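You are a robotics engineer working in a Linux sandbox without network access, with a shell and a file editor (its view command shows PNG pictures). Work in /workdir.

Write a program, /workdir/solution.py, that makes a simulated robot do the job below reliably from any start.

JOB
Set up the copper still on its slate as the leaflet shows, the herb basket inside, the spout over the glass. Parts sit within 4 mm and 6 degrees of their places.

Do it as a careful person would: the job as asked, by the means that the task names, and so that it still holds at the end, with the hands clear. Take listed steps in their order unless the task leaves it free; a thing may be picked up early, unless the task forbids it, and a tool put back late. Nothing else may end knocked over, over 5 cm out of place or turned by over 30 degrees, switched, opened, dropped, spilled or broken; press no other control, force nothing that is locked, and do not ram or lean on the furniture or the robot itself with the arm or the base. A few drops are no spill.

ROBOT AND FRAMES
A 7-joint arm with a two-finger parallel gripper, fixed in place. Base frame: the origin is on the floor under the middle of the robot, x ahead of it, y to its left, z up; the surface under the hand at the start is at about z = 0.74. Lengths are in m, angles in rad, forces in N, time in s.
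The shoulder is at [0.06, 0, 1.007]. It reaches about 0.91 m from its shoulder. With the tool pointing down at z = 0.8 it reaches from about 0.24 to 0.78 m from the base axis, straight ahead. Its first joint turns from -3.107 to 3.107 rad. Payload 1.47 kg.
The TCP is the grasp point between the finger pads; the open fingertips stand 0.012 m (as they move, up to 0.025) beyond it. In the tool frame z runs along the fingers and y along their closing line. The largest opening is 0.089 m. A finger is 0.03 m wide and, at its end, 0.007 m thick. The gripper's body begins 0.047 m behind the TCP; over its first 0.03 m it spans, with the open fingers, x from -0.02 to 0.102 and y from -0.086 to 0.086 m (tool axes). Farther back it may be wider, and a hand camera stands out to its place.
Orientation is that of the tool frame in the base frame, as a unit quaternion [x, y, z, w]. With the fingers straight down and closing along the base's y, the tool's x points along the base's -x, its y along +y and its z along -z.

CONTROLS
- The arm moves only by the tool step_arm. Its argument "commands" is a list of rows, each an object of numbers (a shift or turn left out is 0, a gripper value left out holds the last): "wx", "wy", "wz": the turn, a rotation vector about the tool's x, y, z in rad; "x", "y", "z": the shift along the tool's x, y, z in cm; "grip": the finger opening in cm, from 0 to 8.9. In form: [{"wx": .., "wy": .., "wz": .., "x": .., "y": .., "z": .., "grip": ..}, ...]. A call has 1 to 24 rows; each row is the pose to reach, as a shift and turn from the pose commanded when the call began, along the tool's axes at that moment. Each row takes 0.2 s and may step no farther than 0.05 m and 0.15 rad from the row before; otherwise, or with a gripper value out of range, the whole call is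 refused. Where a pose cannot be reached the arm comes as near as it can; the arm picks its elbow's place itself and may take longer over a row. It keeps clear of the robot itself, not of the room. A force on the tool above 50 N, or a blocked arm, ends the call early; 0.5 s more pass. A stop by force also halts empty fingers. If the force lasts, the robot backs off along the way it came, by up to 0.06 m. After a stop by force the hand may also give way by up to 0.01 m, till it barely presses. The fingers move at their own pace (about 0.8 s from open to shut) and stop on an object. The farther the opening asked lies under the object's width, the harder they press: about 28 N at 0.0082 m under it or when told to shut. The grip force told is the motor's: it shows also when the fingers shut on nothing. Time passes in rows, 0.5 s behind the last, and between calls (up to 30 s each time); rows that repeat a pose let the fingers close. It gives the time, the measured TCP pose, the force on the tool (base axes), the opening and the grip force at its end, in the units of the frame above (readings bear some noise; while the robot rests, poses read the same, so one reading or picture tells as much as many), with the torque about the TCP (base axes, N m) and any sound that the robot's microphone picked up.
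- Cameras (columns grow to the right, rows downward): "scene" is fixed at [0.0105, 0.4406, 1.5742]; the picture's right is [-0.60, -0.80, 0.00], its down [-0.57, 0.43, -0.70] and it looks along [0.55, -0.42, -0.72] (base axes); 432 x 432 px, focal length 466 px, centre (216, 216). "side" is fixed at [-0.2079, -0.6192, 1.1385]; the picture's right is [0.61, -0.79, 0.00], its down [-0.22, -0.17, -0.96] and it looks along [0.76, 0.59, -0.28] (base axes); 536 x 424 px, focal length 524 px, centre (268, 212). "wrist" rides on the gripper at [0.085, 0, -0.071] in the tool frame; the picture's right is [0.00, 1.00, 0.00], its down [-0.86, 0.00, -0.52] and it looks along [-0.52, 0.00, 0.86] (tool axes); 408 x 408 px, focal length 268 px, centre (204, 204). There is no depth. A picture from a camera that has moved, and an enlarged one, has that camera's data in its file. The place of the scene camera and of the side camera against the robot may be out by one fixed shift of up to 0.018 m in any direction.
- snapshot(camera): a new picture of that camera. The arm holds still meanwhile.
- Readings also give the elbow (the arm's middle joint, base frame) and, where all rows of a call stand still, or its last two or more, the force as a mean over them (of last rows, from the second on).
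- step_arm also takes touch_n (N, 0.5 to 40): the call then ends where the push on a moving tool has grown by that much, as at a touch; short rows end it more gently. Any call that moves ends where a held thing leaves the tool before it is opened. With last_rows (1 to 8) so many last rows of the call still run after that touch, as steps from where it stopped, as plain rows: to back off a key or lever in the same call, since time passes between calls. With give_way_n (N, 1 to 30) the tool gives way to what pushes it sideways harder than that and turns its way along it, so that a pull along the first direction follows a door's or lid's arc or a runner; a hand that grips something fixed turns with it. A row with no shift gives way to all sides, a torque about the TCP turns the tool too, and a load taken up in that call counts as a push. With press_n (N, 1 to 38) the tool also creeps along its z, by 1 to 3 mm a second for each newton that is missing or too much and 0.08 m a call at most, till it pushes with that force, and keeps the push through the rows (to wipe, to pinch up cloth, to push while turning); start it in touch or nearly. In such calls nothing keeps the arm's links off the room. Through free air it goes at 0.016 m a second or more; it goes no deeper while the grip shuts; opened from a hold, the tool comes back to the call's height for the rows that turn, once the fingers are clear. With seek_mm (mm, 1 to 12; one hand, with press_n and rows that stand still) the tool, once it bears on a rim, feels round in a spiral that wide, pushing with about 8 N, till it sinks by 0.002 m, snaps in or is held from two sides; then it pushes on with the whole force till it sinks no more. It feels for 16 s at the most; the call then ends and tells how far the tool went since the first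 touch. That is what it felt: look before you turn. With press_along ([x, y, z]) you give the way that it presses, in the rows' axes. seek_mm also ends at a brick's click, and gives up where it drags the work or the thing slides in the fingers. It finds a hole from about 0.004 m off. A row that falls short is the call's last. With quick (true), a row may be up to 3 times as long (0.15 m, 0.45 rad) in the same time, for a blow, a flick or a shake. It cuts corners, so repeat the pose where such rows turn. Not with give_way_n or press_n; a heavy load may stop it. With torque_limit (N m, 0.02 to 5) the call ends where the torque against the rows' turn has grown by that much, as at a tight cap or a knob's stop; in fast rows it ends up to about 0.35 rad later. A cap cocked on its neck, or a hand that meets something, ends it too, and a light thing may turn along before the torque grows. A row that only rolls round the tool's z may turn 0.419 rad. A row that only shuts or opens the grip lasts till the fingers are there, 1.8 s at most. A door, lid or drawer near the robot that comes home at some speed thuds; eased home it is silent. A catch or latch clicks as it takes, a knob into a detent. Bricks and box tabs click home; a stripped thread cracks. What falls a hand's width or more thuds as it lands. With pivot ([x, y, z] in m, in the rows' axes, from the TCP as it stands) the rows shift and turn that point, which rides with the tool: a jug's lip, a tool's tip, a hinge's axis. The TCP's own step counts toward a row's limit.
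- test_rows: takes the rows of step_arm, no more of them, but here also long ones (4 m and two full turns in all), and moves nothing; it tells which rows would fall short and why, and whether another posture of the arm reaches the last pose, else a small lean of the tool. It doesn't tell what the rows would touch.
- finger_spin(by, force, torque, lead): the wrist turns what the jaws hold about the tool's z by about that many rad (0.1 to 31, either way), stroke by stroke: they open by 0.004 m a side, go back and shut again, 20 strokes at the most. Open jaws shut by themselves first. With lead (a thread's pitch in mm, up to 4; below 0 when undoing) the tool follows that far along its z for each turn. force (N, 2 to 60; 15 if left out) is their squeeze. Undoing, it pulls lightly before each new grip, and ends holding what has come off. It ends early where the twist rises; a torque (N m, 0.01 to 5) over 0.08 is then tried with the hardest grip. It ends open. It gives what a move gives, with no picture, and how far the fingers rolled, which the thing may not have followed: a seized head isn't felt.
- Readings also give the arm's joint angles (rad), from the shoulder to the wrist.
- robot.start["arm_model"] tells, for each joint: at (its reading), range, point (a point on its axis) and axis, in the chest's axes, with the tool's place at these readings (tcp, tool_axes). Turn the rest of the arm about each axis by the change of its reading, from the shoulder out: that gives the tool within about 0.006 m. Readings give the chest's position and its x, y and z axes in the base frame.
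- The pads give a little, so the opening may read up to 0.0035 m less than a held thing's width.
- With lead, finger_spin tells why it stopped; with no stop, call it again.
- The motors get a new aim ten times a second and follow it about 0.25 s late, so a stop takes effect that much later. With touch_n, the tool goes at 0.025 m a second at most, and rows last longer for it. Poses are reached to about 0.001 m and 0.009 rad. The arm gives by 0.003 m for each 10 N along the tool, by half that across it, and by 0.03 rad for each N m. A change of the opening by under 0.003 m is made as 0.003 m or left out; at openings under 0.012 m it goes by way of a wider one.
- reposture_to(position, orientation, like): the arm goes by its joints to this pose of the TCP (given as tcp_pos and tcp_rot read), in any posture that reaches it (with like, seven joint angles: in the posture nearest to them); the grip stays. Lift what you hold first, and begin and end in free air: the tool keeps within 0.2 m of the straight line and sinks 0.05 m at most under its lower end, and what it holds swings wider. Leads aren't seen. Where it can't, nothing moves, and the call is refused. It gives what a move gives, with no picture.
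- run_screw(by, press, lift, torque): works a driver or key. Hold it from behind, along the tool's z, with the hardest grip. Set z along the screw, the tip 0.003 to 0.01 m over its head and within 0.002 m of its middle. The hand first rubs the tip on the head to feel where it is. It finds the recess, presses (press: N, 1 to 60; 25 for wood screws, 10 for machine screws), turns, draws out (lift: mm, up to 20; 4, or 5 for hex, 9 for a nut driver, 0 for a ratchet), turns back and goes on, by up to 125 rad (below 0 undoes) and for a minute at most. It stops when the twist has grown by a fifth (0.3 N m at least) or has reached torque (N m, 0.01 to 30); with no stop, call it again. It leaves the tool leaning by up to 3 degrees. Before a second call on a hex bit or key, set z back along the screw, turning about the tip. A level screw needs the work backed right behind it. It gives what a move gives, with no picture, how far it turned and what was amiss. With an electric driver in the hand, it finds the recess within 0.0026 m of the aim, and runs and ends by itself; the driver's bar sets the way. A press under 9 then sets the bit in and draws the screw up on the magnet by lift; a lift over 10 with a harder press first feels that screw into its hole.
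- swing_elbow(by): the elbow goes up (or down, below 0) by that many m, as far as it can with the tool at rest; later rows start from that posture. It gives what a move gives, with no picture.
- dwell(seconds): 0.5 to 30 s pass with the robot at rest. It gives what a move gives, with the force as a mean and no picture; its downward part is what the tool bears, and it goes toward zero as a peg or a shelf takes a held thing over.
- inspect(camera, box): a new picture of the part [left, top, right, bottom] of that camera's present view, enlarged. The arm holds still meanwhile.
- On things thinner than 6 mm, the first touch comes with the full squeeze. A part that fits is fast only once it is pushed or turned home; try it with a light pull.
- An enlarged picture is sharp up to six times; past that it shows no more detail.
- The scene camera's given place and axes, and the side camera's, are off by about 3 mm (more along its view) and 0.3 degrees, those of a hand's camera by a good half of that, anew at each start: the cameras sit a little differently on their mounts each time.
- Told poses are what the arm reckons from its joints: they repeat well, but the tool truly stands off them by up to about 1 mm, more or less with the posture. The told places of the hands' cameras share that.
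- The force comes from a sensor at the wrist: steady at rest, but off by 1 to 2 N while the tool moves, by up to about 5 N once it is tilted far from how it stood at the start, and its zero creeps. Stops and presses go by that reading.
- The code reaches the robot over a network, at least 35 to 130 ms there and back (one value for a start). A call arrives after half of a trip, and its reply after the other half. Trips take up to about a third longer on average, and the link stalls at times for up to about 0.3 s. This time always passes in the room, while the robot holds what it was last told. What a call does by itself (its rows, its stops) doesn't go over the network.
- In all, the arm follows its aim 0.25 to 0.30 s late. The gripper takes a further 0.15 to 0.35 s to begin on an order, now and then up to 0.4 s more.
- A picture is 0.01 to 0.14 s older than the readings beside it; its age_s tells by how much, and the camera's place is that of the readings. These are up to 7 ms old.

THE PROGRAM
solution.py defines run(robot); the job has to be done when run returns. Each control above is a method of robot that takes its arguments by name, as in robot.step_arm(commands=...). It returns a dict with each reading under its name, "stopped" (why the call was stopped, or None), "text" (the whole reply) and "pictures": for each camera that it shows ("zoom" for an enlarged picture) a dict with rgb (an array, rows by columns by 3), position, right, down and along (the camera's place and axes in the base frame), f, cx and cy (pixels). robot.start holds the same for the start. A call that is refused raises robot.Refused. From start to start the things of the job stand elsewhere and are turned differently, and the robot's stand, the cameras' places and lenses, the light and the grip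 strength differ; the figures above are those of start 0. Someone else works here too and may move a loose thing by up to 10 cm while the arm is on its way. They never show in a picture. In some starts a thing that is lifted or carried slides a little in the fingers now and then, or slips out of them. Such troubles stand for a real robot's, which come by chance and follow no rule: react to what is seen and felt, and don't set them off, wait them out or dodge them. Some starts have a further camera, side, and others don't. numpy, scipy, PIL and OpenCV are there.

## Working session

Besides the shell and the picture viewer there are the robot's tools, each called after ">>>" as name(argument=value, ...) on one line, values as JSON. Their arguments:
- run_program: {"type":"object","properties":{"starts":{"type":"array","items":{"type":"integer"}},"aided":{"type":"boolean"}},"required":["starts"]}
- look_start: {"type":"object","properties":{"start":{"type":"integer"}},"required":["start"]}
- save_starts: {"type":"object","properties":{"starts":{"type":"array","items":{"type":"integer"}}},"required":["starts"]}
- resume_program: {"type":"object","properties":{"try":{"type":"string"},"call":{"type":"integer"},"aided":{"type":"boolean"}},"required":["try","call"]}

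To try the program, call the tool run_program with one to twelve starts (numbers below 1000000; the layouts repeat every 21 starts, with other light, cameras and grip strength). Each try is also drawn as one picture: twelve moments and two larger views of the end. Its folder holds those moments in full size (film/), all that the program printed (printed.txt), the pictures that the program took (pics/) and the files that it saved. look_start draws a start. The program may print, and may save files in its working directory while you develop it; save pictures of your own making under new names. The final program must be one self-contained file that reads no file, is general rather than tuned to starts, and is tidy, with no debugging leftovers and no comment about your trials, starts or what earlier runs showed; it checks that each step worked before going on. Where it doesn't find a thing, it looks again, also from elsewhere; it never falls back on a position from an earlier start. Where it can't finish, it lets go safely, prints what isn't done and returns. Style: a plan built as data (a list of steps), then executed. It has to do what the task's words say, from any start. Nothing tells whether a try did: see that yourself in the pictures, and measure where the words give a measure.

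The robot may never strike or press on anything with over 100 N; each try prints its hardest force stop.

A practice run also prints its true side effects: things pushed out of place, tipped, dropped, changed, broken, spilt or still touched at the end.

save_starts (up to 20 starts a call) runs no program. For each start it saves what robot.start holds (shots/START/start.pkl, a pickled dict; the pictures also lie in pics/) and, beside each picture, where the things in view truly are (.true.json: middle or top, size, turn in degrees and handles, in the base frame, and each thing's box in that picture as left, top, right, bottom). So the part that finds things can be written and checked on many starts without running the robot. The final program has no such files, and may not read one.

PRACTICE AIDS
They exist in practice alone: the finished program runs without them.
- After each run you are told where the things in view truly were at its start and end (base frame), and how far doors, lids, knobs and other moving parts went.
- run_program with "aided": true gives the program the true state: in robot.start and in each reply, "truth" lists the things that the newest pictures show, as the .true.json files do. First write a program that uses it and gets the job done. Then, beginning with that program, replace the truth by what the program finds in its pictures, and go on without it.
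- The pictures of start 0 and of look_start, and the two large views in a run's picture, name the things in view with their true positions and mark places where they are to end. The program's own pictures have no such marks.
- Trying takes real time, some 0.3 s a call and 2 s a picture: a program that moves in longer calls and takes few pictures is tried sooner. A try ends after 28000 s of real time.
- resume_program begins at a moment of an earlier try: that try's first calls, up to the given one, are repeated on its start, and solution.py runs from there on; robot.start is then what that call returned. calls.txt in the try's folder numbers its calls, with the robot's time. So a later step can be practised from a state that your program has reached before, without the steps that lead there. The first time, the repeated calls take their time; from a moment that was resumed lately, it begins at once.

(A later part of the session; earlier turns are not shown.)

```bash
cd /workdir; cat src/m5.py src/m6.py
```

```text
from m4 import *
# ---------------------------------------------------------------- planning grasps and ways

FAR = 50 * MM
HOVER = 70 * MM
LIFT = 25 * MM
TIGHTEST = 1.5 * MM


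class Grip:
    """A round stretch of a part for the fingers: its width, points (x, z) on its axis, best first."""

    def __init__(self, width, points, axis=(0, 1)):
        self.width = width * MM
        self.points = np.insert(np.array(points, float), 1, 0, axis=1) * MM
        self.axis = unit(np.insert(np.array(axis, float), 1, 0))
        self.opening = min(self.width + 12 * MM, WIDEST)

    def grasps(self, part):
        """Tool poses that take the part here, each with the rank of its point."""
        axis = part.pose[:3, :3] @ self.axis
        across = unit(np.cross(axis, Z)) if abs(axis[2]) < 0.99 else part.pose[:3, 1]
        for azimuth, tilt in itertools.product(range(0, 360, 15), range(-45, 46, 15)):
            y = turn(axis * azimuth * DEGREE) @ across
            if abs(y[2]) < 0.55:
                z = turn(y * tilt * DEGREE) @ unit(y * y[2] - Z)
                x = np.cross(y, z)
                # The axis crosses the pads near the corner that leads along it.
                on_pad = x * 20 * MM * (axis @ x) * (axis @ z)
                on_pad += z * (fingertip(self.width) - 10 * MM * (axis @ x) ** 2)
                for rank, point in enumerate(carry(part.pose, self.points)):
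                    yield pose(point - on_pad, np.c_[x, y, z]), rank


GRIPS = {
    'burner': Grip(39.7, [(0, 10), (0, 13)]),
    'glass': Grip(41.2, [(0, 28), (0, 33)]),
    'trivet': Grip(84.3, [(0, 41), (0, 46)]),
    'boiler': Grip(50, [(0, 68), (0, 71), (0, 74)]),
    'basket': Grip(12, [(0, 41), (0, 44), (0, 47)]),
    'dome': Grip(19, [(0, 57), (0, 60), (0, 63)]),
    'pot': Grip(57.4, [(0, 55), (0, 62)]),
    'pipe': Grip(10, [(60, 75.2), (54, 76.4), (70, 73.3)], axis=(54, -10.65)),
    'thermometer': Grip(29.7, [(0, 21), (0, 25)]),
}


def gap(body, things, least=FAR):
    """The distance from the body to the nearest of the things, if it is less than least."""
    for thing in things:
        if np.linalg.norm(thing.middle - body.middle) < thing.shape.radius + body.shape.radius + least:
            points = carry(inverse(body.pose) @ thing.pose, thing.shape.points)
            points = points[((points > body.shape.low - least) & (points < body.shape.high + least)).all(1)]
            least = body.shape.distance(points).min(initial=least)
    return least


def effort(tool):
    """How awkward a pose is for the arm."""
    *_, twist, tilt_x, tilt_y = station(tool)
    return (np.hypot(tilt_x, tilt_y) / (20 * DEGREE)) ** 2 + (twist / (110 * DEGREE)) ** 2


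def crowding(room):
    return 6 * MM / room if room > TIGHTEST else np.inf


def alike(shape, T):
    """The poses in which the shape looks as it does at T."""
    return [T @ upright((0, 0, 0), yaw) for yaw in np.arange(0, FULL_TURN - 1e-6, shape.period or 15 * DEGREE)]


def nearest_alike(part, goal):
    """The pose that looks like the goal and asks the least turn of the part."""
    yaw = heading(inverse(goal) @ part.pose)
    return goal @ upright((0, 0, 0), yaw - wrapped(yaw, part.shape.period) if part.shape.period else yaw)


class Planner:
    """Finds grasps and ways that the arm can reach and that keep clear of the known things."""

    def __init__(self, arm, things):
        self.arm, self.things = arm, things

    def others(self, name):
        return [thing for thing in self.things.values() if thing.name != name]

    def room(self, tools, opening, things, load=None):
        """The least gap that hand, forearm and load (in the tool's frame) leave; below 0 if out of reach."""
        least = FAR
        for tool in tools:
            joints = self.arm.solve(tool)
            if joints is None or least < 0:
                return -1.0
            bodies = [hand(tool, opening), Thing('camera', CAMERA_SHAPE, tool)]
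            for body in bodies + ([load.moved(tool)] if load else []):
                least = gap(body, things, min(least, body.points[:, 2].min() - TABLE))
            elbow, _, wrist, flange = self.arm.forward(joints)[1][3:]
            forearm = np.r_[between(elbow, wrist, 0.03), between(wrist, flange, 0.03)]
            least = min([least] + [thing.distance(forearm).min() - 0.06 for thing in things])
        return least

    def station_room(self, part, tool, rise):
        """The room to come with open fingers, shut them at the tool's pose and rise with the part."""
        grip, others = GRIPS[part.name], self.others(part.name)
        shut = self.room([tool, shifted(tool, Z * rise)], grip.width, others)
        if shut < TIGHTEST:
            return shut
        return min(shut, self.room([backed(tool, d) for d in np.linspace(0, HOVER, 5)], grip.opening, others))

    @staticmethod
    def fits(part, tool):
        """Whether the hand meets the part with its pads alone."""
        grip = GRIPS[part.name]
        return gap(hand(tool, grip.width + 2 * MM), [part]) > 0.3 * MM and all(
            gap(hand(backed(tool, d), grip.opening), [part]) > TIGHTEST for d in np.linspace(0, HOVER, 8))

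    def grasp(self, part, goals, depth):
        """The best grasp (the tool in the part's frame) that takes the part to one of the goals.

        Gives it with that goal, or None if there is no such grasp."""
        best, least = None, np.inf
        options = [(effort(tool) + 0.3 * rank, tool) for tool, rank in GRIPS[part.name].grasps(part)]
        for cost, tool in sorted(options, key=lambda option: option[0]):
            if cost >= least:
                break
            if self.arm.solve(tool) is None or not self.fits(part, tool):
                continue
            cost += crowding(self.station_room(part, tool, LIFT))
            grasp = inverse(part.pose) @ tool
            for goal in sorted(goals, key=lambda goal: effort(goal @ grasp)):
                total = cost + effort(goal @ grasp)
                if total >= least:
                    break
                total += crowding(self.station_room(part, goal @ grasp, depth + LIFT))
                if total < least:
                    best, least = (grasp, goal), total - 0.3
        return best

    def raised(self, place, height):
        """The station at that height, drawn in till the arm reaches it."""
        place = np.r_[place[:2], height, place[3:]]
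        while place[1] > 0.4 and self.arm.solve(tool_at(*place)) is None:
            place[1] -= 0.01
        return place

    def way(self, target, opening, load=None):
        """Poses that go up, over everything with room to spare, and down to the target."""
        things = self.others(load.name if load else None)
        pace, spare = (25 * MM, 20 * MM) if load else (40 * MM, 40 * MM)
        start, end = station(self.arm.tool), station(target)
        for height in np.arange(max(start[2], end[2]), 1.25, 0.015):
            up, over = self.raised(start, height), self.raised(end, height)
            rise, cross, sink = arc(start, up, pace), arc(up, over, pace), arc(over, end, pace)
            if (self.room(rise[-1:] + cross, opening, things, load) > spare
                    and self.room(rise + sink, opening, things, load) > TIGHTEST):
                return rise + rise[-1:] + cross + cross[-1:] + sink
        raise Mishap('there is no free way')

    def viewpoints(self, point, distance, mount, twists):
        """For each twist of the hand, a free pose from which the camera looks at the point."""
        bearing = np.arctan2(point[1], point[0] - SHOULDER[0])
        sight = carry(mount, Z * distance)
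        for twist in twists:
            for tilt in np.array([0, 15, 30, 45]) * DEGREE:
                axes = turn(Z * bearing) @ turn(-Y * tilt) @ turn(Z * twist) @ HAND_DOWN
                tool = pose(point - axes @ sight, axes)
                if self.room([tool], WIDEST, self.others(None)) > 30 * MM:
                    yield tool
                    break
from m5 import *
# ---------------------------------------------------------------- finding things on the table

AREA_LOW, AREA_HIGH = np.array([0.22, -0.72]), np.array([0.96, 0.72])
FOUND = 0.25


def table_tone(views):
    spots = np.array([(x, y, TABLE) for x in np.arange(0.3, 0.8, 0.02) for y in np.arange(-0.5, 0.5, 0.02)])
    table = Thing('table', None, None)
    return np.median(np.concatenate([
        sample(view.tone, view.project(spots)[None])[0][view.shows(table, spots)] for view in views]), axis=0)


def facing(thing, eye):
    """Which points of the thing's skin face the eye, hidden by no other part of it."""
    points, normals = thing.points, thing.shape.normals @ thing.pose[:3, :3].T
    shown = (unit(eye - points) * normals).sum(1) > 0.35
    shown[shown] = ~thing.hides(points[shown], eye)
    return shown


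def thinned(count, most):
    """At most so many of count indices, spread without a pattern."""
    return np.random.default_rng(0).permutation(count)[:most]


class Finder:
    """Looks for things in views that look straight down, by their edges and their colours."""

    def __init__(self, views, tone):
        self.views = views
        self.likeness = [{colour: view.likeness(colour, tone) for colour in COLOURS} for view in views]

    @staticmethod
    def uncovered(view, name):
        """1 where the picture shows none of the known things but the named one, else 0."""
        mask = np.ones(view.rgb.shape[:2], np.float32)
        for thing in view.screens:
            for solid in thing.shape.solids if thing.name != name else ():
                points = carry(thing.pose, np.concatenate([p for p, _ in solid.skin(thing.shape.radius / 8)]))
                points = points[(points - view.eye) @ view.camera[:3, 2] > 0.02]
                if len(points):
                    cv2.fillConvexPoly(mask, cv2.convexHull(view.project(points).astype(np.int32)), 0)
        return cv2.erode(mask, np.ones((3, 3)))

    def layer(self, kind, height, cell, masks):
        """A map of a colour, or of edges, in the level plane at that height: the mean of the views."""
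        size = tuple(((AREA_HIGH - AREA_LOW) / cell).astype(int))
        total, count = 0, 1e-3
        for view, likeness, mask in zip(self.views, self.likeness, masks):
            lens = np.array([[view.f, 0, view.centre[0]], [0, view.f, view.centre[1]], [0, 0, 1]])
            plane = np.c_[X * cell, Y * cell, np.r_[AREA_LOW, height] - view.eye]
            if kind == 'edge':
                field = view.edge_field(0.7 * cell * view.scale(np.r_[view.eye[:2], height]))
                c, s = doubled(unit(view.camera[None, :2, 0]))[0]
                image = field @ np.float32([[c, s], [s, -c]])
            else:
                image = likeness[kind][..., None]
            seen = cv2.warpPerspective(np.dstack([mask, image * mask[..., None]]),
                                       lens @ view.camera[:3, :3].T @ plane, size,
                                       flags=cv2.INTER_LINEAR | cv2.WARP_INVERSE_MAP)
            total, count = total + seen[..., 1:], count + seen[..., :1]
        return (total / count).transpose(2, 1, 0)

    def guesses(self, thing, rests, yaws):
        """The likeliest poses of the thing, each one of the rests turned by a yaw and shifted."""
        shape, cell = thing.shape, np.clip(thing.shape.radius / 20, 2.5 * MM, 6 * MM)
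        masks = [self.uncovered(view, thing.name) for view in self.views]
        border = int(shape.radius / cell) + 2
        size = ((AREA_HIGH - AREA_LOW) / cell).astype(int)

        @functools.lru_cache(maxsize=None)
        def padded(kind, level):
            layer = self.layer(kind, TABLE + level * 2 * cell, cell, masks)
            return np.pad(layer, ((0, 0), (border, border), (border, border)))

        def at(kind, point):
            i, j = np.round(point[:2] / cell).astype(int) + border
            return padded(kind, round((point[2] - TABLE) / (2 * cell)))[:, i:i + size[0], j:j + size[1]]

        peaks = []
        for rest in rests:
            lying = replace(thing, pose=shifted(rest, -carry(rest, shape.middle) * [1, 1, 0]))
            eye = lying.middle + Z
            edges, directions = shape.edges(carry(inverse(lying.pose), eye), shape.radius / 15)
            edges, directions = carry(lying.pose, edges), directions @ rest[:3, :3].T
            level = np.flatnonzero((abs(directions[:, 2]) < 0.9) & (edges[:, 2] < TABLE + 0.14))
            level = level[thinned(len(level), 100)]
            skin = np.flatnonzero(facing(lying, eye) & (lying.points[:, 2] < TABLE + 0.14))
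            skin = skin[thinned(len(skin), 60)]
            for yaw in yaws if shape.period or 0.1 < lean(rest) < 3 else [0.0]:
                R = turn(Z * yaw)
                normals = doubled(unit(np.cross(Z, directions[level] @ R.T)[:, :2])).astype(np.float32)
                edge = sum(np.tensordot(n, at('edge', p), 1) for p, n in zip(edges[level] @ R.T, normals))
                colour = sum(at(c, p)[0] for p, c in zip(lying.points[skin] @ R.T, shape.colours[skin]))
                score = edge * colour / (len(level) * len(skin))
                for _ in range(3):
                    i, j = np.unravel_index(score.argmax(), size)
                    place = np.r_[AREA_LOW + np.array([i, j]) * cell, 0]
                    peaks.append((score[i, j], upright(place, yaw) @ lying.pose))
                    score[max(i - border, 0):i + border, max(j - border, 0):j + border] = -1
        best = []
        for _, T in sorted(peaks, key=lambda peak: -peak[0]):
            if len(best) < 5 and all(np.dot(apart(T, other), [1, shape.radius]) > shape.radius for other in best):
                best.append(T)
        return best

    def rate(self, thing):
        """Fits a guess to the views; gives the fitted thing and how well edges and colours agree."""
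        shape = thing.shape
        views = [view for view in self.views if view.shows(thing, thing.points[::20]).mean() > 0.2]
        turns = 0 if shape.round and lean(thing.pose) < 0.1 else 5
        twists = twist_grid((shift_by(X * 1.5 * MM), 5), (shift_by(Y * 1.5 * MM), 5),
                            (turn_by(Z * 2 * MM / shape.radius), turns))
        thing = thing.moved(search([thing], views, twists, thing.middle, 2 * MM))
        thing = thing.moved(best_spin(thing, views))
        thing = thing.moved(refine([thing], views, on_table(3 * MM, 3 * DEGREE), thing.middle)[0])
        edges, colours = [np.zeros(1)], [np.zeros(1)]
        for view in views:
            _, pixels, normals = view.edges(thing, shape.radius / 15)
            if len(pixels):
                edges.append((sample(view.edge_field(0), pixels[None])[0] * doubled(normals)).sum(1))
            shown = facing(thing, view.eye)
            shown[shown] = view.shows(thing, thing.points[shown])
            for colour in set(shape.colours[shown]):
                pixels = view.project(thing.points[shown & (shape.colours == colour)])
                colours.append(sample(self.likeness[self.views.index(view)][colour], pixels[None])[0])
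        return thing, np.concatenate(edges).mean() * np.concatenate(colours).mean()

    def find(self, name, rests):
        """The named thing, lying in one of the rests, or None."""
        thing = Thing(name, SHAPES[name], None)
        yaws = np.arange(0, thing.shape.period or FULL_TURN, max(8 * MM / thing.shape.radius, 2 * DEGREE))
        if name == 'leaflet':
            yaws = yaws[abs(wrapped(yaws + 90 * DEGREE)) < 45 * DEGREE]  # it faces the robot
        rated = [self.rate(replace(thing, pose=T)) for T in self.guesses(thing, rests, yaws)]
        thing, score = max(rated, key=lambda pair: pair[1])
        trace('find', [name], None, rated, score, None)
        return thing if score > FOUND else None
```

```bash
cd /workdir; cat src/m7.py src/tail.py
```

```text
from m6 import *
# ---------------------------------------------------------------- the job

@dataclass
class Step:
    """A part and its seat. Each joint is (what bears it, a point of that, the part's point that rests there)."""
    part: str
    task: str
    joints: list
    depth: float


ORIGIN = (0, 0, 0)
PLAN = [
    Step('burner', 'burner in the big ring', [('slate', (-80, 0, 18), ORIGIN)], 6 * MM),
    Step('glass', 'glass in the end ring', [('slate', (106, 0, 18), ORIGIN)], 6 * MM),
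    Step('trivet', 'trivet in its three sockets', [('slate', (-80, 0, 18), ORIGIN)], 11 * MM),
    Step('boiler', 'boiler on the trivet', [('trivet', (0, 0, 56), (0, 0, 12))], 12 * MM),
    Step('basket', 'herb basket in the boiler', [('boiler', (0, 0, 78), (0, 0, 34))], 34 * MM),
    Step('dome', 'dome on the boiler', [('boiler', (0, 0, 66), ORIGIN)], 33 * MM),
    Step('pot', 'cooling pot in its stand, spout over the glass', [('slate', (40, 0, 68), ORIGIN)], 9 * MM),
    Step('pipe', 'pipe in dome and pot', [('dome', (0, 0, 72), (0, 0, 51)), ('pot', (0, 0, 95), (120, 0, 14))],
         14 * MM),
    Step('thermometer', 'thermometer in the pipe', [('pipe', (0, 0, 93), (0, 0, 18))], 18 * MM),
]

CONFIRMED = 0.33
GOES = 5


class Job:
    def __init__(self, robot):
        self.robot = robot
        self.arm = Arm(robot)
        self.things = {}
        self.planner = Planner(self.arm, self.things)
        self.built = ['slate']
        self.load = None
        lens = robot.start['pictures']['wrist']
        axes = Rotation.from_matrix(np.c_[lens['right'], lens['down'], lens['along']]).as_matrix()
        self.mount = inverse(self.arm.tool) @ pose(lens['position'], axes)
        self.lens = lens

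    # ---- looking

    def look(self, things=(), margin=0.0):
        """A new view, enlarged round the things if any are given."""
        self.arm.resting_force()
        tool = self.arm.tool
        if self.load:
            self.things[self.load.name] = self.load.moved(tool)
        camera, screens = tool @ self.mount, [hand(tool, self.arm.opening), *self.things.values()]
        if not things:
            return View(self.robot.snapshot(camera='wrist')['pictures']['wrist'], camera, screens)
        whole = View(self.lens, camera, screens)
        pixels = np.concatenate([whole.project(self.things[name].points) for name in things])
        low, high = np.clip([pixels.min(0), pixels.max(0)], 0, whole.size)
        side = (high - low).max() + 2 * margin * whole.scale(self.things[things[0]].middle)
        side = int(np.clip(side, whole.size.min() / 6, whole.size.min()))
        left, top = np.clip((low + high - side) / 2, 0, whole.size - side).astype(int).tolist()
        reply = self.robot.inspect(camera='wrist', box=[left, top, left + side, top + side])
        return View(reply['pictures']['zoom'], camera, screens)

    def shift(self, names, motion):
        for name in names:
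            self.things[name].pose = motion @ self.things[name].pose

    def measure(self, names, view, span):
        """Refits things that stand together, sought within the span; tells whether they showed."""
        things = [self.things[name] for name in names]
        shape, pivot = things[0].shape, things[0].middle if len(names) > 1 else things[0].pose[:3, 3]
        grain = span / 8
        turns = round(min(span, 0.2 * shape.radius) / grain) if shape.period else 0
        twists = twist_grid((shift_by(X * grain), 8), (shift_by(Y * grain), 8),
                            (turn_by(Z * grain / shape.radius), turns))
        start = search(things, [view], twists, pivot, grain)
        motion, share = refine(things, [view], on_table(3 * MM, 3 * DEGREE), pivot, start)
        trace('measure', names, view, motion, share, self)
        if share > CONFIRMED:
            self.shift(names, motion)
        return share > CONFIRMED

    def survey(self):
        views = []
        bearings = np.linspace(-60, 60, 6) * DEGREE
        stops = [tool_at(bearing, 0.52, 1.1, tilt_y=-31 * DEGREE) for bearing in bearings]
        if self.arm.tool[1, 3] > 0:
            stops.reverse()
        self.arm.set_opening(WIDEST)
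        self.arm.reposture(stops[0])
        for stop in stops:
            self.arm.move(arc(station(self.arm.tool), station(stop), 40 * MM))
            views.append(self.look())
        self.things.update(find_all(views, self))

    def calibrate(self):
        slate, views = self.things['slate'], []
        twists = np.array([-110, -40, 40, 110]) * DEGREE
        for tool in self.planner.viewpoints(slate.middle, 0.3, self.mount, twists):
            self.travel(tool, WIDEST)
            views.append(self.look(['slate'], 10 * MM))
            self.measure(['slate'], views[-1], 10 * MM)
        slate.pose, error, share = calibrate(slate, views)
        self.mount = self.mount @ error
        trace('calibrate', ['slate'], views[-1], error, share, self)

    # ---- handling

    def travel(self, target, opening=None):
        if self.load:
            self.arm.move(self.planner.way(target, self.arm.opening, self.load))
        else:
            self.arm.move(self.planner.way(target, max(opening, self.arm.opening)))
            if abs(opening - self.arm.opening) > 2 * MM:
                self.arm.set_opening(opening)

    def goal(self, step):
        """The part's pose on its seat, from where its bearers stand now."""
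        seats = np.array([carry(self.things[name].pose, np.array(at) * MM) for name, at, _ in step.joints])
        own = np.mean([point for _, _, point in step.joints], axis=0) * MM
        span = seats[-1] - seats[0]
        yaw = np.arctan2(span[1], span[0]) if len(seats) > 1 else heading(self.things['slate'].pose)
        return upright(seats.mean(0) - turn(Z * yaw) @ own, yaw)

    def pick(self, step):
        name, grip = step.part, GRIPS[step.part]
        for _ in range(GOES):
            part = self.things[name]
            grasp, goal = self.planner.grasp(part, alike(part.shape, self.goal(step)), step.depth)
            self.travel(backed(part.pose @ grasp, HOVER), grip.opening)
            before = part.pose
            if not self.measure([name], self.look([name], 15 * MM), 12 * MM):
                self.find_again(name)
            elif apart(before, part.pose)[0] < 6 * MM:
                break
        tool = part.pose @ grasp
        self.arm.move(line(self.arm.tool, backed(tool, HOVER - 10 * MM), 10 * MM))
        self.arm.move(line(self.arm.tool, tool, 5 * MM), touch_n=5)
        self.arm.settle(tool)
        self.arm.set_opening(grip.width - 12 * MM)
        trace('gripped', [name], None, None, self.arm.opening, self)
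        if abs(self.arm.opening - grip.width) > 3.5 * MM:
            raise Mishap(f'the fingers missed the {name}')
        self.load = part.moved(inverse(self.arm.tool))
        self.arm.move(line(self.arm.tool, shifted(self.arm.tool, Z * LIFT), 8 * MM))
        self.check_load()
        return goal

    def check_load(self):
        """Measures how the part lies in the fingers."""
        name, grip = self.load.name, GRIPS[self.load.name]
        view = self.look([name], 12 * MM)
        if self.arm.opening < grip.width - 4 * MM:
            raise Mishap(f'the {name} slipped out')
        part = self.things[name]
        x, y, z = self.arm.tool[:3, :3].T
        pivot, axis = carry(part.pose, grip.points[0]), part.pose[:3, :3] @ grip.axis
        freedom = [shift_by(x * 2 * MM), shift_by(z * 2 * MM), shift_by(y * 0.3 * MM), turn_by(y * 2 * DEGREE),
                   turn_by(axis * 2 * DEGREE), turn_by(np.cross(axis, y) * 0.3 * DEGREE)]
        twists = twist_grid((shift_by(x * MM), 7), (shift_by(z * 1.5 * MM), 7), (turn_by(y * 2 * DEGREE), 6))
        starts = np.eye(4), search([part], [view], twists, pivot, MM)
        motion, share = max((refine([part], [view], freedom, pivot, start) for start in starts),
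                            key=lambda fit: fit[1])
        trace('load', [name], view, motion, share, self)
        self.shift([name], motion)
        self.load = part.moved(inverse(self.arm.tool))
        return view

    def aim(self, step, height):
        """The tool's pose that holds the load that high over its seat."""
        goal = nearest_alike(self.load.moved(self.arm.tool), self.goal(step))
        return shifted(goal, Z * height) @ inverse(self.load.pose)

    def place(self, step, goal):
        self.travel(shifted(goal, Z * (step.depth + LIFT)) @ inverse(self.load.pose))
        self.measure(self.built, self.look(self.built), 6 * MM)
        self.check_load()
        for _ in range(3):
            self.arm.move(line(self.arm.tool, self.aim(step, step.depth + 4 * MM), 8 * MM))
            view = self.check_load()
            for name, at, _ in step.joints:
                bearer = self.things[name]
                motion, share = refine([bearer], [view], on_table(0.5 * MM, 0.1 * DEGREE), carry(bearer.pose, np.array(at) * MM))
                trace('measure', [name], view, motion, share, self)
                if share > CONFIRMED:
                    self.shift([name], motion)
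            self.arm.settle(self.aim(step, step.depth + 4 * MM))
            stopped = self.arm.follow(line(self.arm.tool, self.aim(step, -3 * MM), 1 * MM), touch_n=4)
            short = self.arm.tool[2, 3] - self.aim(step, 0)[2, 3]
            trace('lowered', [step.part], None, stopped, short / MM, self)
            if short < 2.5 * MM:
                break
        else:
            raise Mishap('jammed')
        self.things[step.part] = self.load.moved(self.arm.tool)
        self.load = None
        self.arm.set_opening(GRIPS[step.part].opening)
        self.arm.move(line(self.arm.tool, backed(self.arm.tool, HOVER), 10 * MM))
        part = self.things[step.part]
        part.pose = nearest_alike(part, self.goal(step))
        self.measure([step.part], self.look([step.part], 8 * MM), 5 * MM)
        self.built.append(step.part)

    def find_again(self, name):
        self.things.update(find_all(None, self))


def run(robot):
    job = Job(robot)
    job.survey()
    job.calibrate()
    for step in PLAN:
        for _ in range(3):
            try:
                job.place(step, job.pick(step))
                break
            except Mishap as mishap:
                print('MISHAP', step.part, mishap, job.arm.tool[:3, 3], job.arm.opening)
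                if job.load and job.arm.opening > GRIPS[step.part].width - 4 * MM:
                    return
                job.load = None
                job.look()
                job.arm.move(line(job.arm.tool, shifted(job.arm.tool, Z * 0.08), 20 * MM))
                job.arm.set_opening(WIDEST)
                job.look()
                print(_TRUTH[_NAMES[step.part]])
                if _TRUTH[_NAMES[step.part]]['tilt'] > 10:
                    return
                job.find_again(step.part)
    job.travel(tool_at(0, 0.4, 1.12), WIDEST)
    job.look()

# ======== development only
import pickle as _pickle, time as _time, traceback as _tb
np.set_printoptions(precision=2, suppress=True, linewidth=170)
_NAMES = {'burner': 'spirit burner', 'glass': 'collecting glass', 'trivet': 'iron trivet', 'boiler': 'copper boiler', 'basket': 'herb basket', 'dome': 'onion dome', 'pot': 'cooling pot', 'pipe': 'swan neck pipe', 'thermometer': 'thermometer', 'slate': 'slate still base', 'holder': 'pipe holder', 'leaflet': 'copper still leaflet'}
_LOG = []; _TRUTH = {}; _TRACE = []
_OUT = [None]
def _say(*a):
    print(*a, file=_OUT[0], flush=True)
def _true_pose(name, t):
    s = SHAPES[name]; R = turn(Z * t['yaw'] * DEGREE); c = np.array(t['centre'])
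    off = {'pot': (.018, 0), 'pipe': (.06, 0), 'holder': (.085, 0), 'trivet': (0, .0033)}.get(name, (0, 0))
    p = c - R @ np.r_[off, 0]; p[2] = t['foot_top_z'][0]
    return pose(p, R)
class _Rec:
    def __init__(s, robot):
        s.r = robot; s.start = robot.start; s.Refused = robot.Refused; s.keep('start', {}, robot.start)
    def keep(s, name, kw, rep):
        for t in rep.get('truth') or []: _TRUTH[t['name']] = t
        rep = dict(rep)
        if rep.get('pictures'): rep['pictures'] = {k: {**v, 'rgb': cv2.imencode('.png', np.asarray(v['rgb'], np.uint8))[1]} for k, v in rep['pictures'].items()}
        _LOG.append((name, kw, rep))
        if rep.get('stopped') and 'touch_n' not in kw: _say('   STOP', len(_LOG) - 1, name, rep['stopped'])
        if 'sound' in rep.get('text', '').lower(): _say('   SOUND', len(_LOG) - 1, [l for l in rep['text'].split('\n') if 'sound' in l.lower()])
    def __getattr__(s, name):
        def call(**kw):
            rep = getattr(s.r, name)(**kw); s.keep(name, kw, rep); return rep
        return call
def trace(what, names, view, motion, share, job):
    out = ''
    if what == 'find':
        t = _TRUTH.get(_NAMES[names[0]]); best = max(motion, key=lambda p: p[1])[0]
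        out = 'all %s' % np.array([r[1] for r in motion])
        if t: T = _true_pose(names[0], t); out += ' err %s yaw %.1f tilt %.0f/%s off %s' % ((best.pose[:3, 3] - T[:3, 3]) / MM, wrapped(heading(best.pose) - heading(T), best.shape.period or 1e-9) / DEGREE, lean(best.pose) / DEGREE, t['tilt'], [int(np.linalg.norm(r[0].middle - carry(T, best.shape.middle)) / MM) for r in motion])
        motion = None
    else: th = job.things[names[0]]
    if what in ('measure', 'load'):
        new = motion @ th.pose; R = job.arm.tool[:3, :3] if what == 'load' else np.eye(3)
        out = 'd %s r %s' % ((new[:3, 3] - th.pose[:3, 3]) @ R / MM, turn_vector(motion[:3, :3]) @ R / DEGREE)
        t = _TRUTH.get(_NAMES[names[0]])
        if t: T = _true_pose(names[0], t); out += ' err %s yaw %.1f tilt %.1f/%s' % ((new[:3, 3] - T[:3, 3]) / MM, wrapped(heading(new) - heading(T), th.shape.period or 1e-9) / DEGREE, lean(new) / DEGREE, t['tilt'])
    elif what == 'calibrate': out = '%s %s' % (motion[:3, 3] / MM, turn_vector(motion[:3, :3]) / DEGREE)
    elif what == 'gripped': share *= 1000; out = 'station %s' % (station(job.arm.tool) / [DEGREE, 1, 1, DEGREE, DEGREE, DEGREE])
    elif motion is not None: out = str(motion)
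    _say('%3d %-9s %-12s %.2f %s' % (len(_LOG) - 1, what, names[0] + '+' * (len(names) > 1), share, out))
    if view is not None: _TRACE.append(dict(call=len(_LOG) - 1, what=what, names=list(names), camera=view.camera, motion=motion, share=share, poses={k: v.pose.copy() for k, v in job.things.items()}, tool=job.arm.tool, opening=job.arm.opening))
if 'find_all' not in globals():
    def find_all(views, job):
        if views is None: job.look()
        out = {k: Thing(k, SHAPES[k], _true_pose(k, _TRUTH[v])) for k, v in _NAMES.items() if v in _TRUTH and k not in job.built[1:]}
        if views: print('missing', set(_NAMES) - set(out))
        if not views: out = {k: v for k, v in out.items() if k not in job.built}
        if 'leaflet' not in out and 'leaflet' not in job.things: out['leaflet'] = Thing('leaflet', SHAPES['leaflet'], upright((.86, 0, TABLE), -np.pi / 2))
        return out
_run = run
def run(robot):
    t0 = _time.process_time(); _OUT[0] = open('trace.txt', 'w')
    try: _run(_Rec(robot))
    except Exception: print(_tb.format_exc())
    finally:
        print('calls', len(_LOG), 'cpu %.0f' % (_time.process_time() - t0), 'sim %.0f' % max(r[2].get('time', 0) for r in _LOG))
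        _pickle.dump(dict(log=_LOG, trace=_TRACE), open('log.pkl', 'wb'))
```

```bash
cd /workdir/src; cat build.py dbg.py t_cal.py t_find.py t_plan.py t_sv.py; cat ../runs/009_start0/trace.txt; ls ../shots ../shots/0 ../shots/0/pics ../runs/009_start0
```

```text
import re,sys,glob
final='final' in sys.argv
parts=[]
for f in sorted(glob.glob('/workdir/src/m[0-9].py')):
    s=open(f).read()
    s=re.sub(r'^from m\d import \*\n','',s)
    parts.append(s.rstrip()+'\n')
s='\n\n'.join(parts)
if final: s=re.sub(r'^ *trace\(.*\n','',s,flags=re.M)
else: s+=open('/workdir/src/tail.py').read()
open('/workdir/solution.py','w').write(s)
print(len(s.split('\n')),'lines')
import sys,pickle,glob; sys.path[:0]=['/workdir','/workdir/dev']
import solution as S; from solution import *
from mont import mont
def load(run):
    a,b=str(run).split('_'); f=f'/workdir/runs/{int(a):03d}_start{b}/log.pkl'; d=pickle.load(open(f,'rb'))
    return d
def picture(d,call):
    p=list(d['log'][call][2]['pictures'].values())[0] if call else d['log'][0][2]['pictures']['wrist']
    return {**p,'rgb':cv2.imdecode(p['rgb'],cv2.IMREAD_COLOR)}
def view_of(d,t):
    things={k:Thing(k,SHAPES[k],T.copy()) for k,T in t['poses'].items()}
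    return View(picture(d,t['call']),t['camera'],[hand(t['tool'],t['opening']),*things.values()]),things
def overlay(view,things,up=1,gain=1.15):
    im=np.clip(view.rgb*gain,0,255).astype(np.uint8)
    if up!=1: im=cv2.resize(im,None,fx=up,fy=up,interpolation=cv2.INTER_CUBIC)
    for th in things:
        p,px,n=view.edges(th,np.clip(8/view.scale(th.middle),1e-3,6e-3))
        w=view.edge_terms(th,th.middle,.5e-3)[2]
        for u,k in zip(px,w): cv2.circle(im,tuple(np.round(((u+.5)*up-.5)*16).astype(int)),16,(0,255,255) if k>.4 else (255,0,255),-1,cv2.LINE_AA,4)
    return im
if __name__=='__main__':
    d=load(sys.argv[1]); ims=[];lab=[]
    for c in map(int,sys.argv[2:]):
        ts=[t for t in d['trace'] if t['call']==c]
        if not ts: ims.append(picture(d,c)['rgb']); lab.append(str(c)); continue
        t=ts[0]; v,th=view_of(d,t)
        ims.append(overlay(v,[th[n].moved(t['motion']) for n in t['names']])); lab.append('%d %s %.2f'%(c,t['what'],t['share']))
    mont(ims,'/workdir/pics/m.png',min(3,len(ims)) if len(ims)<10 else 4,1,lab)
from dbg import *
def truth_things(d):
    T={}
    for l in d['log'][:24]:
        for t in l[2].get('truth') or []: T.setdefault(t['name'],t)
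    return {k:Thing(k,SHAPES[k],S._true_pose(k,T[v])) for k,v in S._NAMES.items() if v in T}
def survey_views(d,n=6):
    st=d['log'][0][2]; lens=st['pictures']['wrist']
    tool=pose(st['tcp_pos'],Rotation.from_quat(st['tcp_rot']).as_matrix())
    mount=inverse(tool)@pose(lens['position'],Rotation.from_matrix(np.c_[lens['right'],lens['down'],lens['along']]).as_matrix())
    out=[]
    for i,l in enumerate(d['log']):
        if l[0]=='snapshot' and len(out)<n:
            r=d['log'][i-1][2]; tool=pose(r['tcp_pos'],Rotation.from_quat(r['tcp_rot']).as_matrix())
            out.append(View(picture(d,i),tool@mount,[hand(tool,r['width'])]))
    return out
def cal(d,verbose=True):
    ts=[t for t in d['trace'] if t['what']=='measure'][:4]; si=[]
    for t in ts:
        v,th=view_of(d,t); v.camera=t['camera']; si.append((v,th['slate'].moved(t['motion'])))
    T,err=calibrate(si); sl=Thing('slate',SHAPES['slate'],T)
    for v,_ in si: v.camera=v.camera@err
    if verbose: print(T[:3,3]*1000,heading(T)/DEGREE,err[:3,3]/MM,turn_vector(err[:3,:3])/DEGREE,[round(v.edge_terms(sl,sl.middle,0)[2].mean(),2) for v,_ in si])
    return err
if __name__=='__main__':
  feats={}; ims=[]
  for r in ('9_0','9_1','9_2','9_3'):
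    d=load(r); err=cal(d); th=truth_things(d); vs=survey_views(d)
    for v in vs: v.camera=v.camera@err; v.screens+=list(th.values())
    lf=th['leaflet']; piv=carry(lf.pose,SHEET[:3,3])
    m,sh=refine([lf],vs,any_way(3*MM,1*DEGREE),piv); m,sh=refine([lf],vs,any_way(3*MM,1*DEGREE),piv,m)
    print('leaflet',(carry(m,piv)-piv)@lf.pose[:3,:3]/MM,turn_vector(m[:3,:3])@lf.pose[:3,:3]/DEGREE,sh)
    ims.append(overlay(vs[2],[lf.moved(m)],2))
    grid=np.array([(x,y,TABLE) for x in np.arange(.3,.8,.01) for y in np.arange(-.55,.55,.01)]); tb=Thing('t',None,None)
    for v in vs:
        ok=v.shows(tb,grid); c=sample(v.tone,v.project(grid[ok])[None])[0]; ref=np.median(c,0)
        f=lambda c:np.c_[(c-ref).mean(1),(c-ref)[:,0]-(c-ref)[:,1],(c-ref)[:,1]-(c-ref)[:,2]]
        feats.setdefault('table',[]).append(f(c))
        for t in th.values():
            P=t.points; N=t.shape.normals@t.pose[:3,:3].T; ok=(unit(v.eye-P)*N).sum(1)>.35
            ok[ok]=v.shows(t,P[ok]); ok[ok]=~t.hides(P[ok],v.eye)
            for col in set(t.shape.colours[ok]):
                k=ok&(t.shape.colours==col); feats.setdefault(col+' '+t.name,[]).append(f(sample(v.tone,v.project(P[k])[None])[0]))
    print(np.exp(ref)-25)
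  for k in sorted(feats):
    F=np.concatenate(feats[k]); print('%-20s'%k,len(F),*[np.percentile(F[:,j],[10,50,90]) for j in range(3)])
  mont(ims[1::2],'../pics/m.png',2)
from t_cal import *
import time
for r in sys.argv[1:]:
    d=load(r); err=cal(d); vs=survey_views(d,int(os.environ.get('N',6)) if 0 else 6)
    S._TRUTH.clear()
    for l in d['log'][:24]:
        for t in l[2].get('truth') or []: S._TRUTH.setdefault(t['name'],t)
    for v in vs: v.camera=v.camera@err
    F=Finder(vs,table_tone(vs))
    for name in ('slate','leaflet','holder','pipe','boiler','pot','dome','trivet','basket','burner','glass','thermometer'):
        t=time.time(); th=F.find(name,[upright((0,0,TABLE+.016*(name=='pipe')))])
        if th:
            for v in vs: v.screens.append(th)
        print('      %.1fs'%(time.time()-t),end='')
import sys,pickle,time,glob,json; sys.path.insert(0,'/workdir')
import solution as S; from solution import *
class R: pass
for s in map(int,sys.argv[1:]):
    r=R(); r.start=pickle.load(open(f'../shots/{s}/start.pkl','rb')); job=Job(r)
    seen={}
    for f in glob.glob(f'../shots/{s}/pics/*.true.json'):
        for t in json.load(open(f))['things']: seen[t['name']]=t
    job.things.update({k:Thing(k,SHAPES[k],S._true_pose(k,seen[v])) for k,v in S._NAMES.items() if v in seen})
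    if 'slate' not in job.things: continue
    print('start',s)
    for step in PLAN:
        t=time.time(); p=job.things[step.part]; g=job.planner.grasp(p,alike(p.shape,job.goal(step)),step.depth)
        D=[DEGREE,1,1,DEGREE,DEGREE,DEGREE]
        if g is None: print(step.part,'NONE',p.pose[:3,3],time.time()-t)
        else: print('%-12s'%step.part,station(p.pose@g[0])/D,station(g[1]@g[0])/D,'%.1f %.1f  %.1fs'%(job.planner.station_room(p,p.pose@g[0],LIFT)/MM,job.planner.station_room(p,g[1]@g[0],LIFT)/MM,time.time()-t))
        p.pose=job.goal(step)
from dbg import *
ims=[]
for r in sys.argv[1:]:
    d=load(r); ims+=[picture(d,i)['rgb'] for i,l in enumerate(d['log']) if l[0]=='snapshot'][:6]
mont(ims,'../pics/m.png',4 if len(ims)>6 else 3)
../runs/009_start0:
calls.txt
film
film.png
log.pkl
pics
printed.txt
solution.py

../shots:
0
1
10
11
12
13
14
15
16
17
18
19
2
3
4
5
6
7
8
9

../shots/0:
pics
start.pkl

../shots/0/pics:
000_scene.json
000_scene.png
000_scene.true.json
000_side.json
000_side.png
000_side.true.json
000_wrist.json
000_wrist.png
000_wrist.true.jsoncat: ../runs/009_start0/trace.txt: No such file or directory
```

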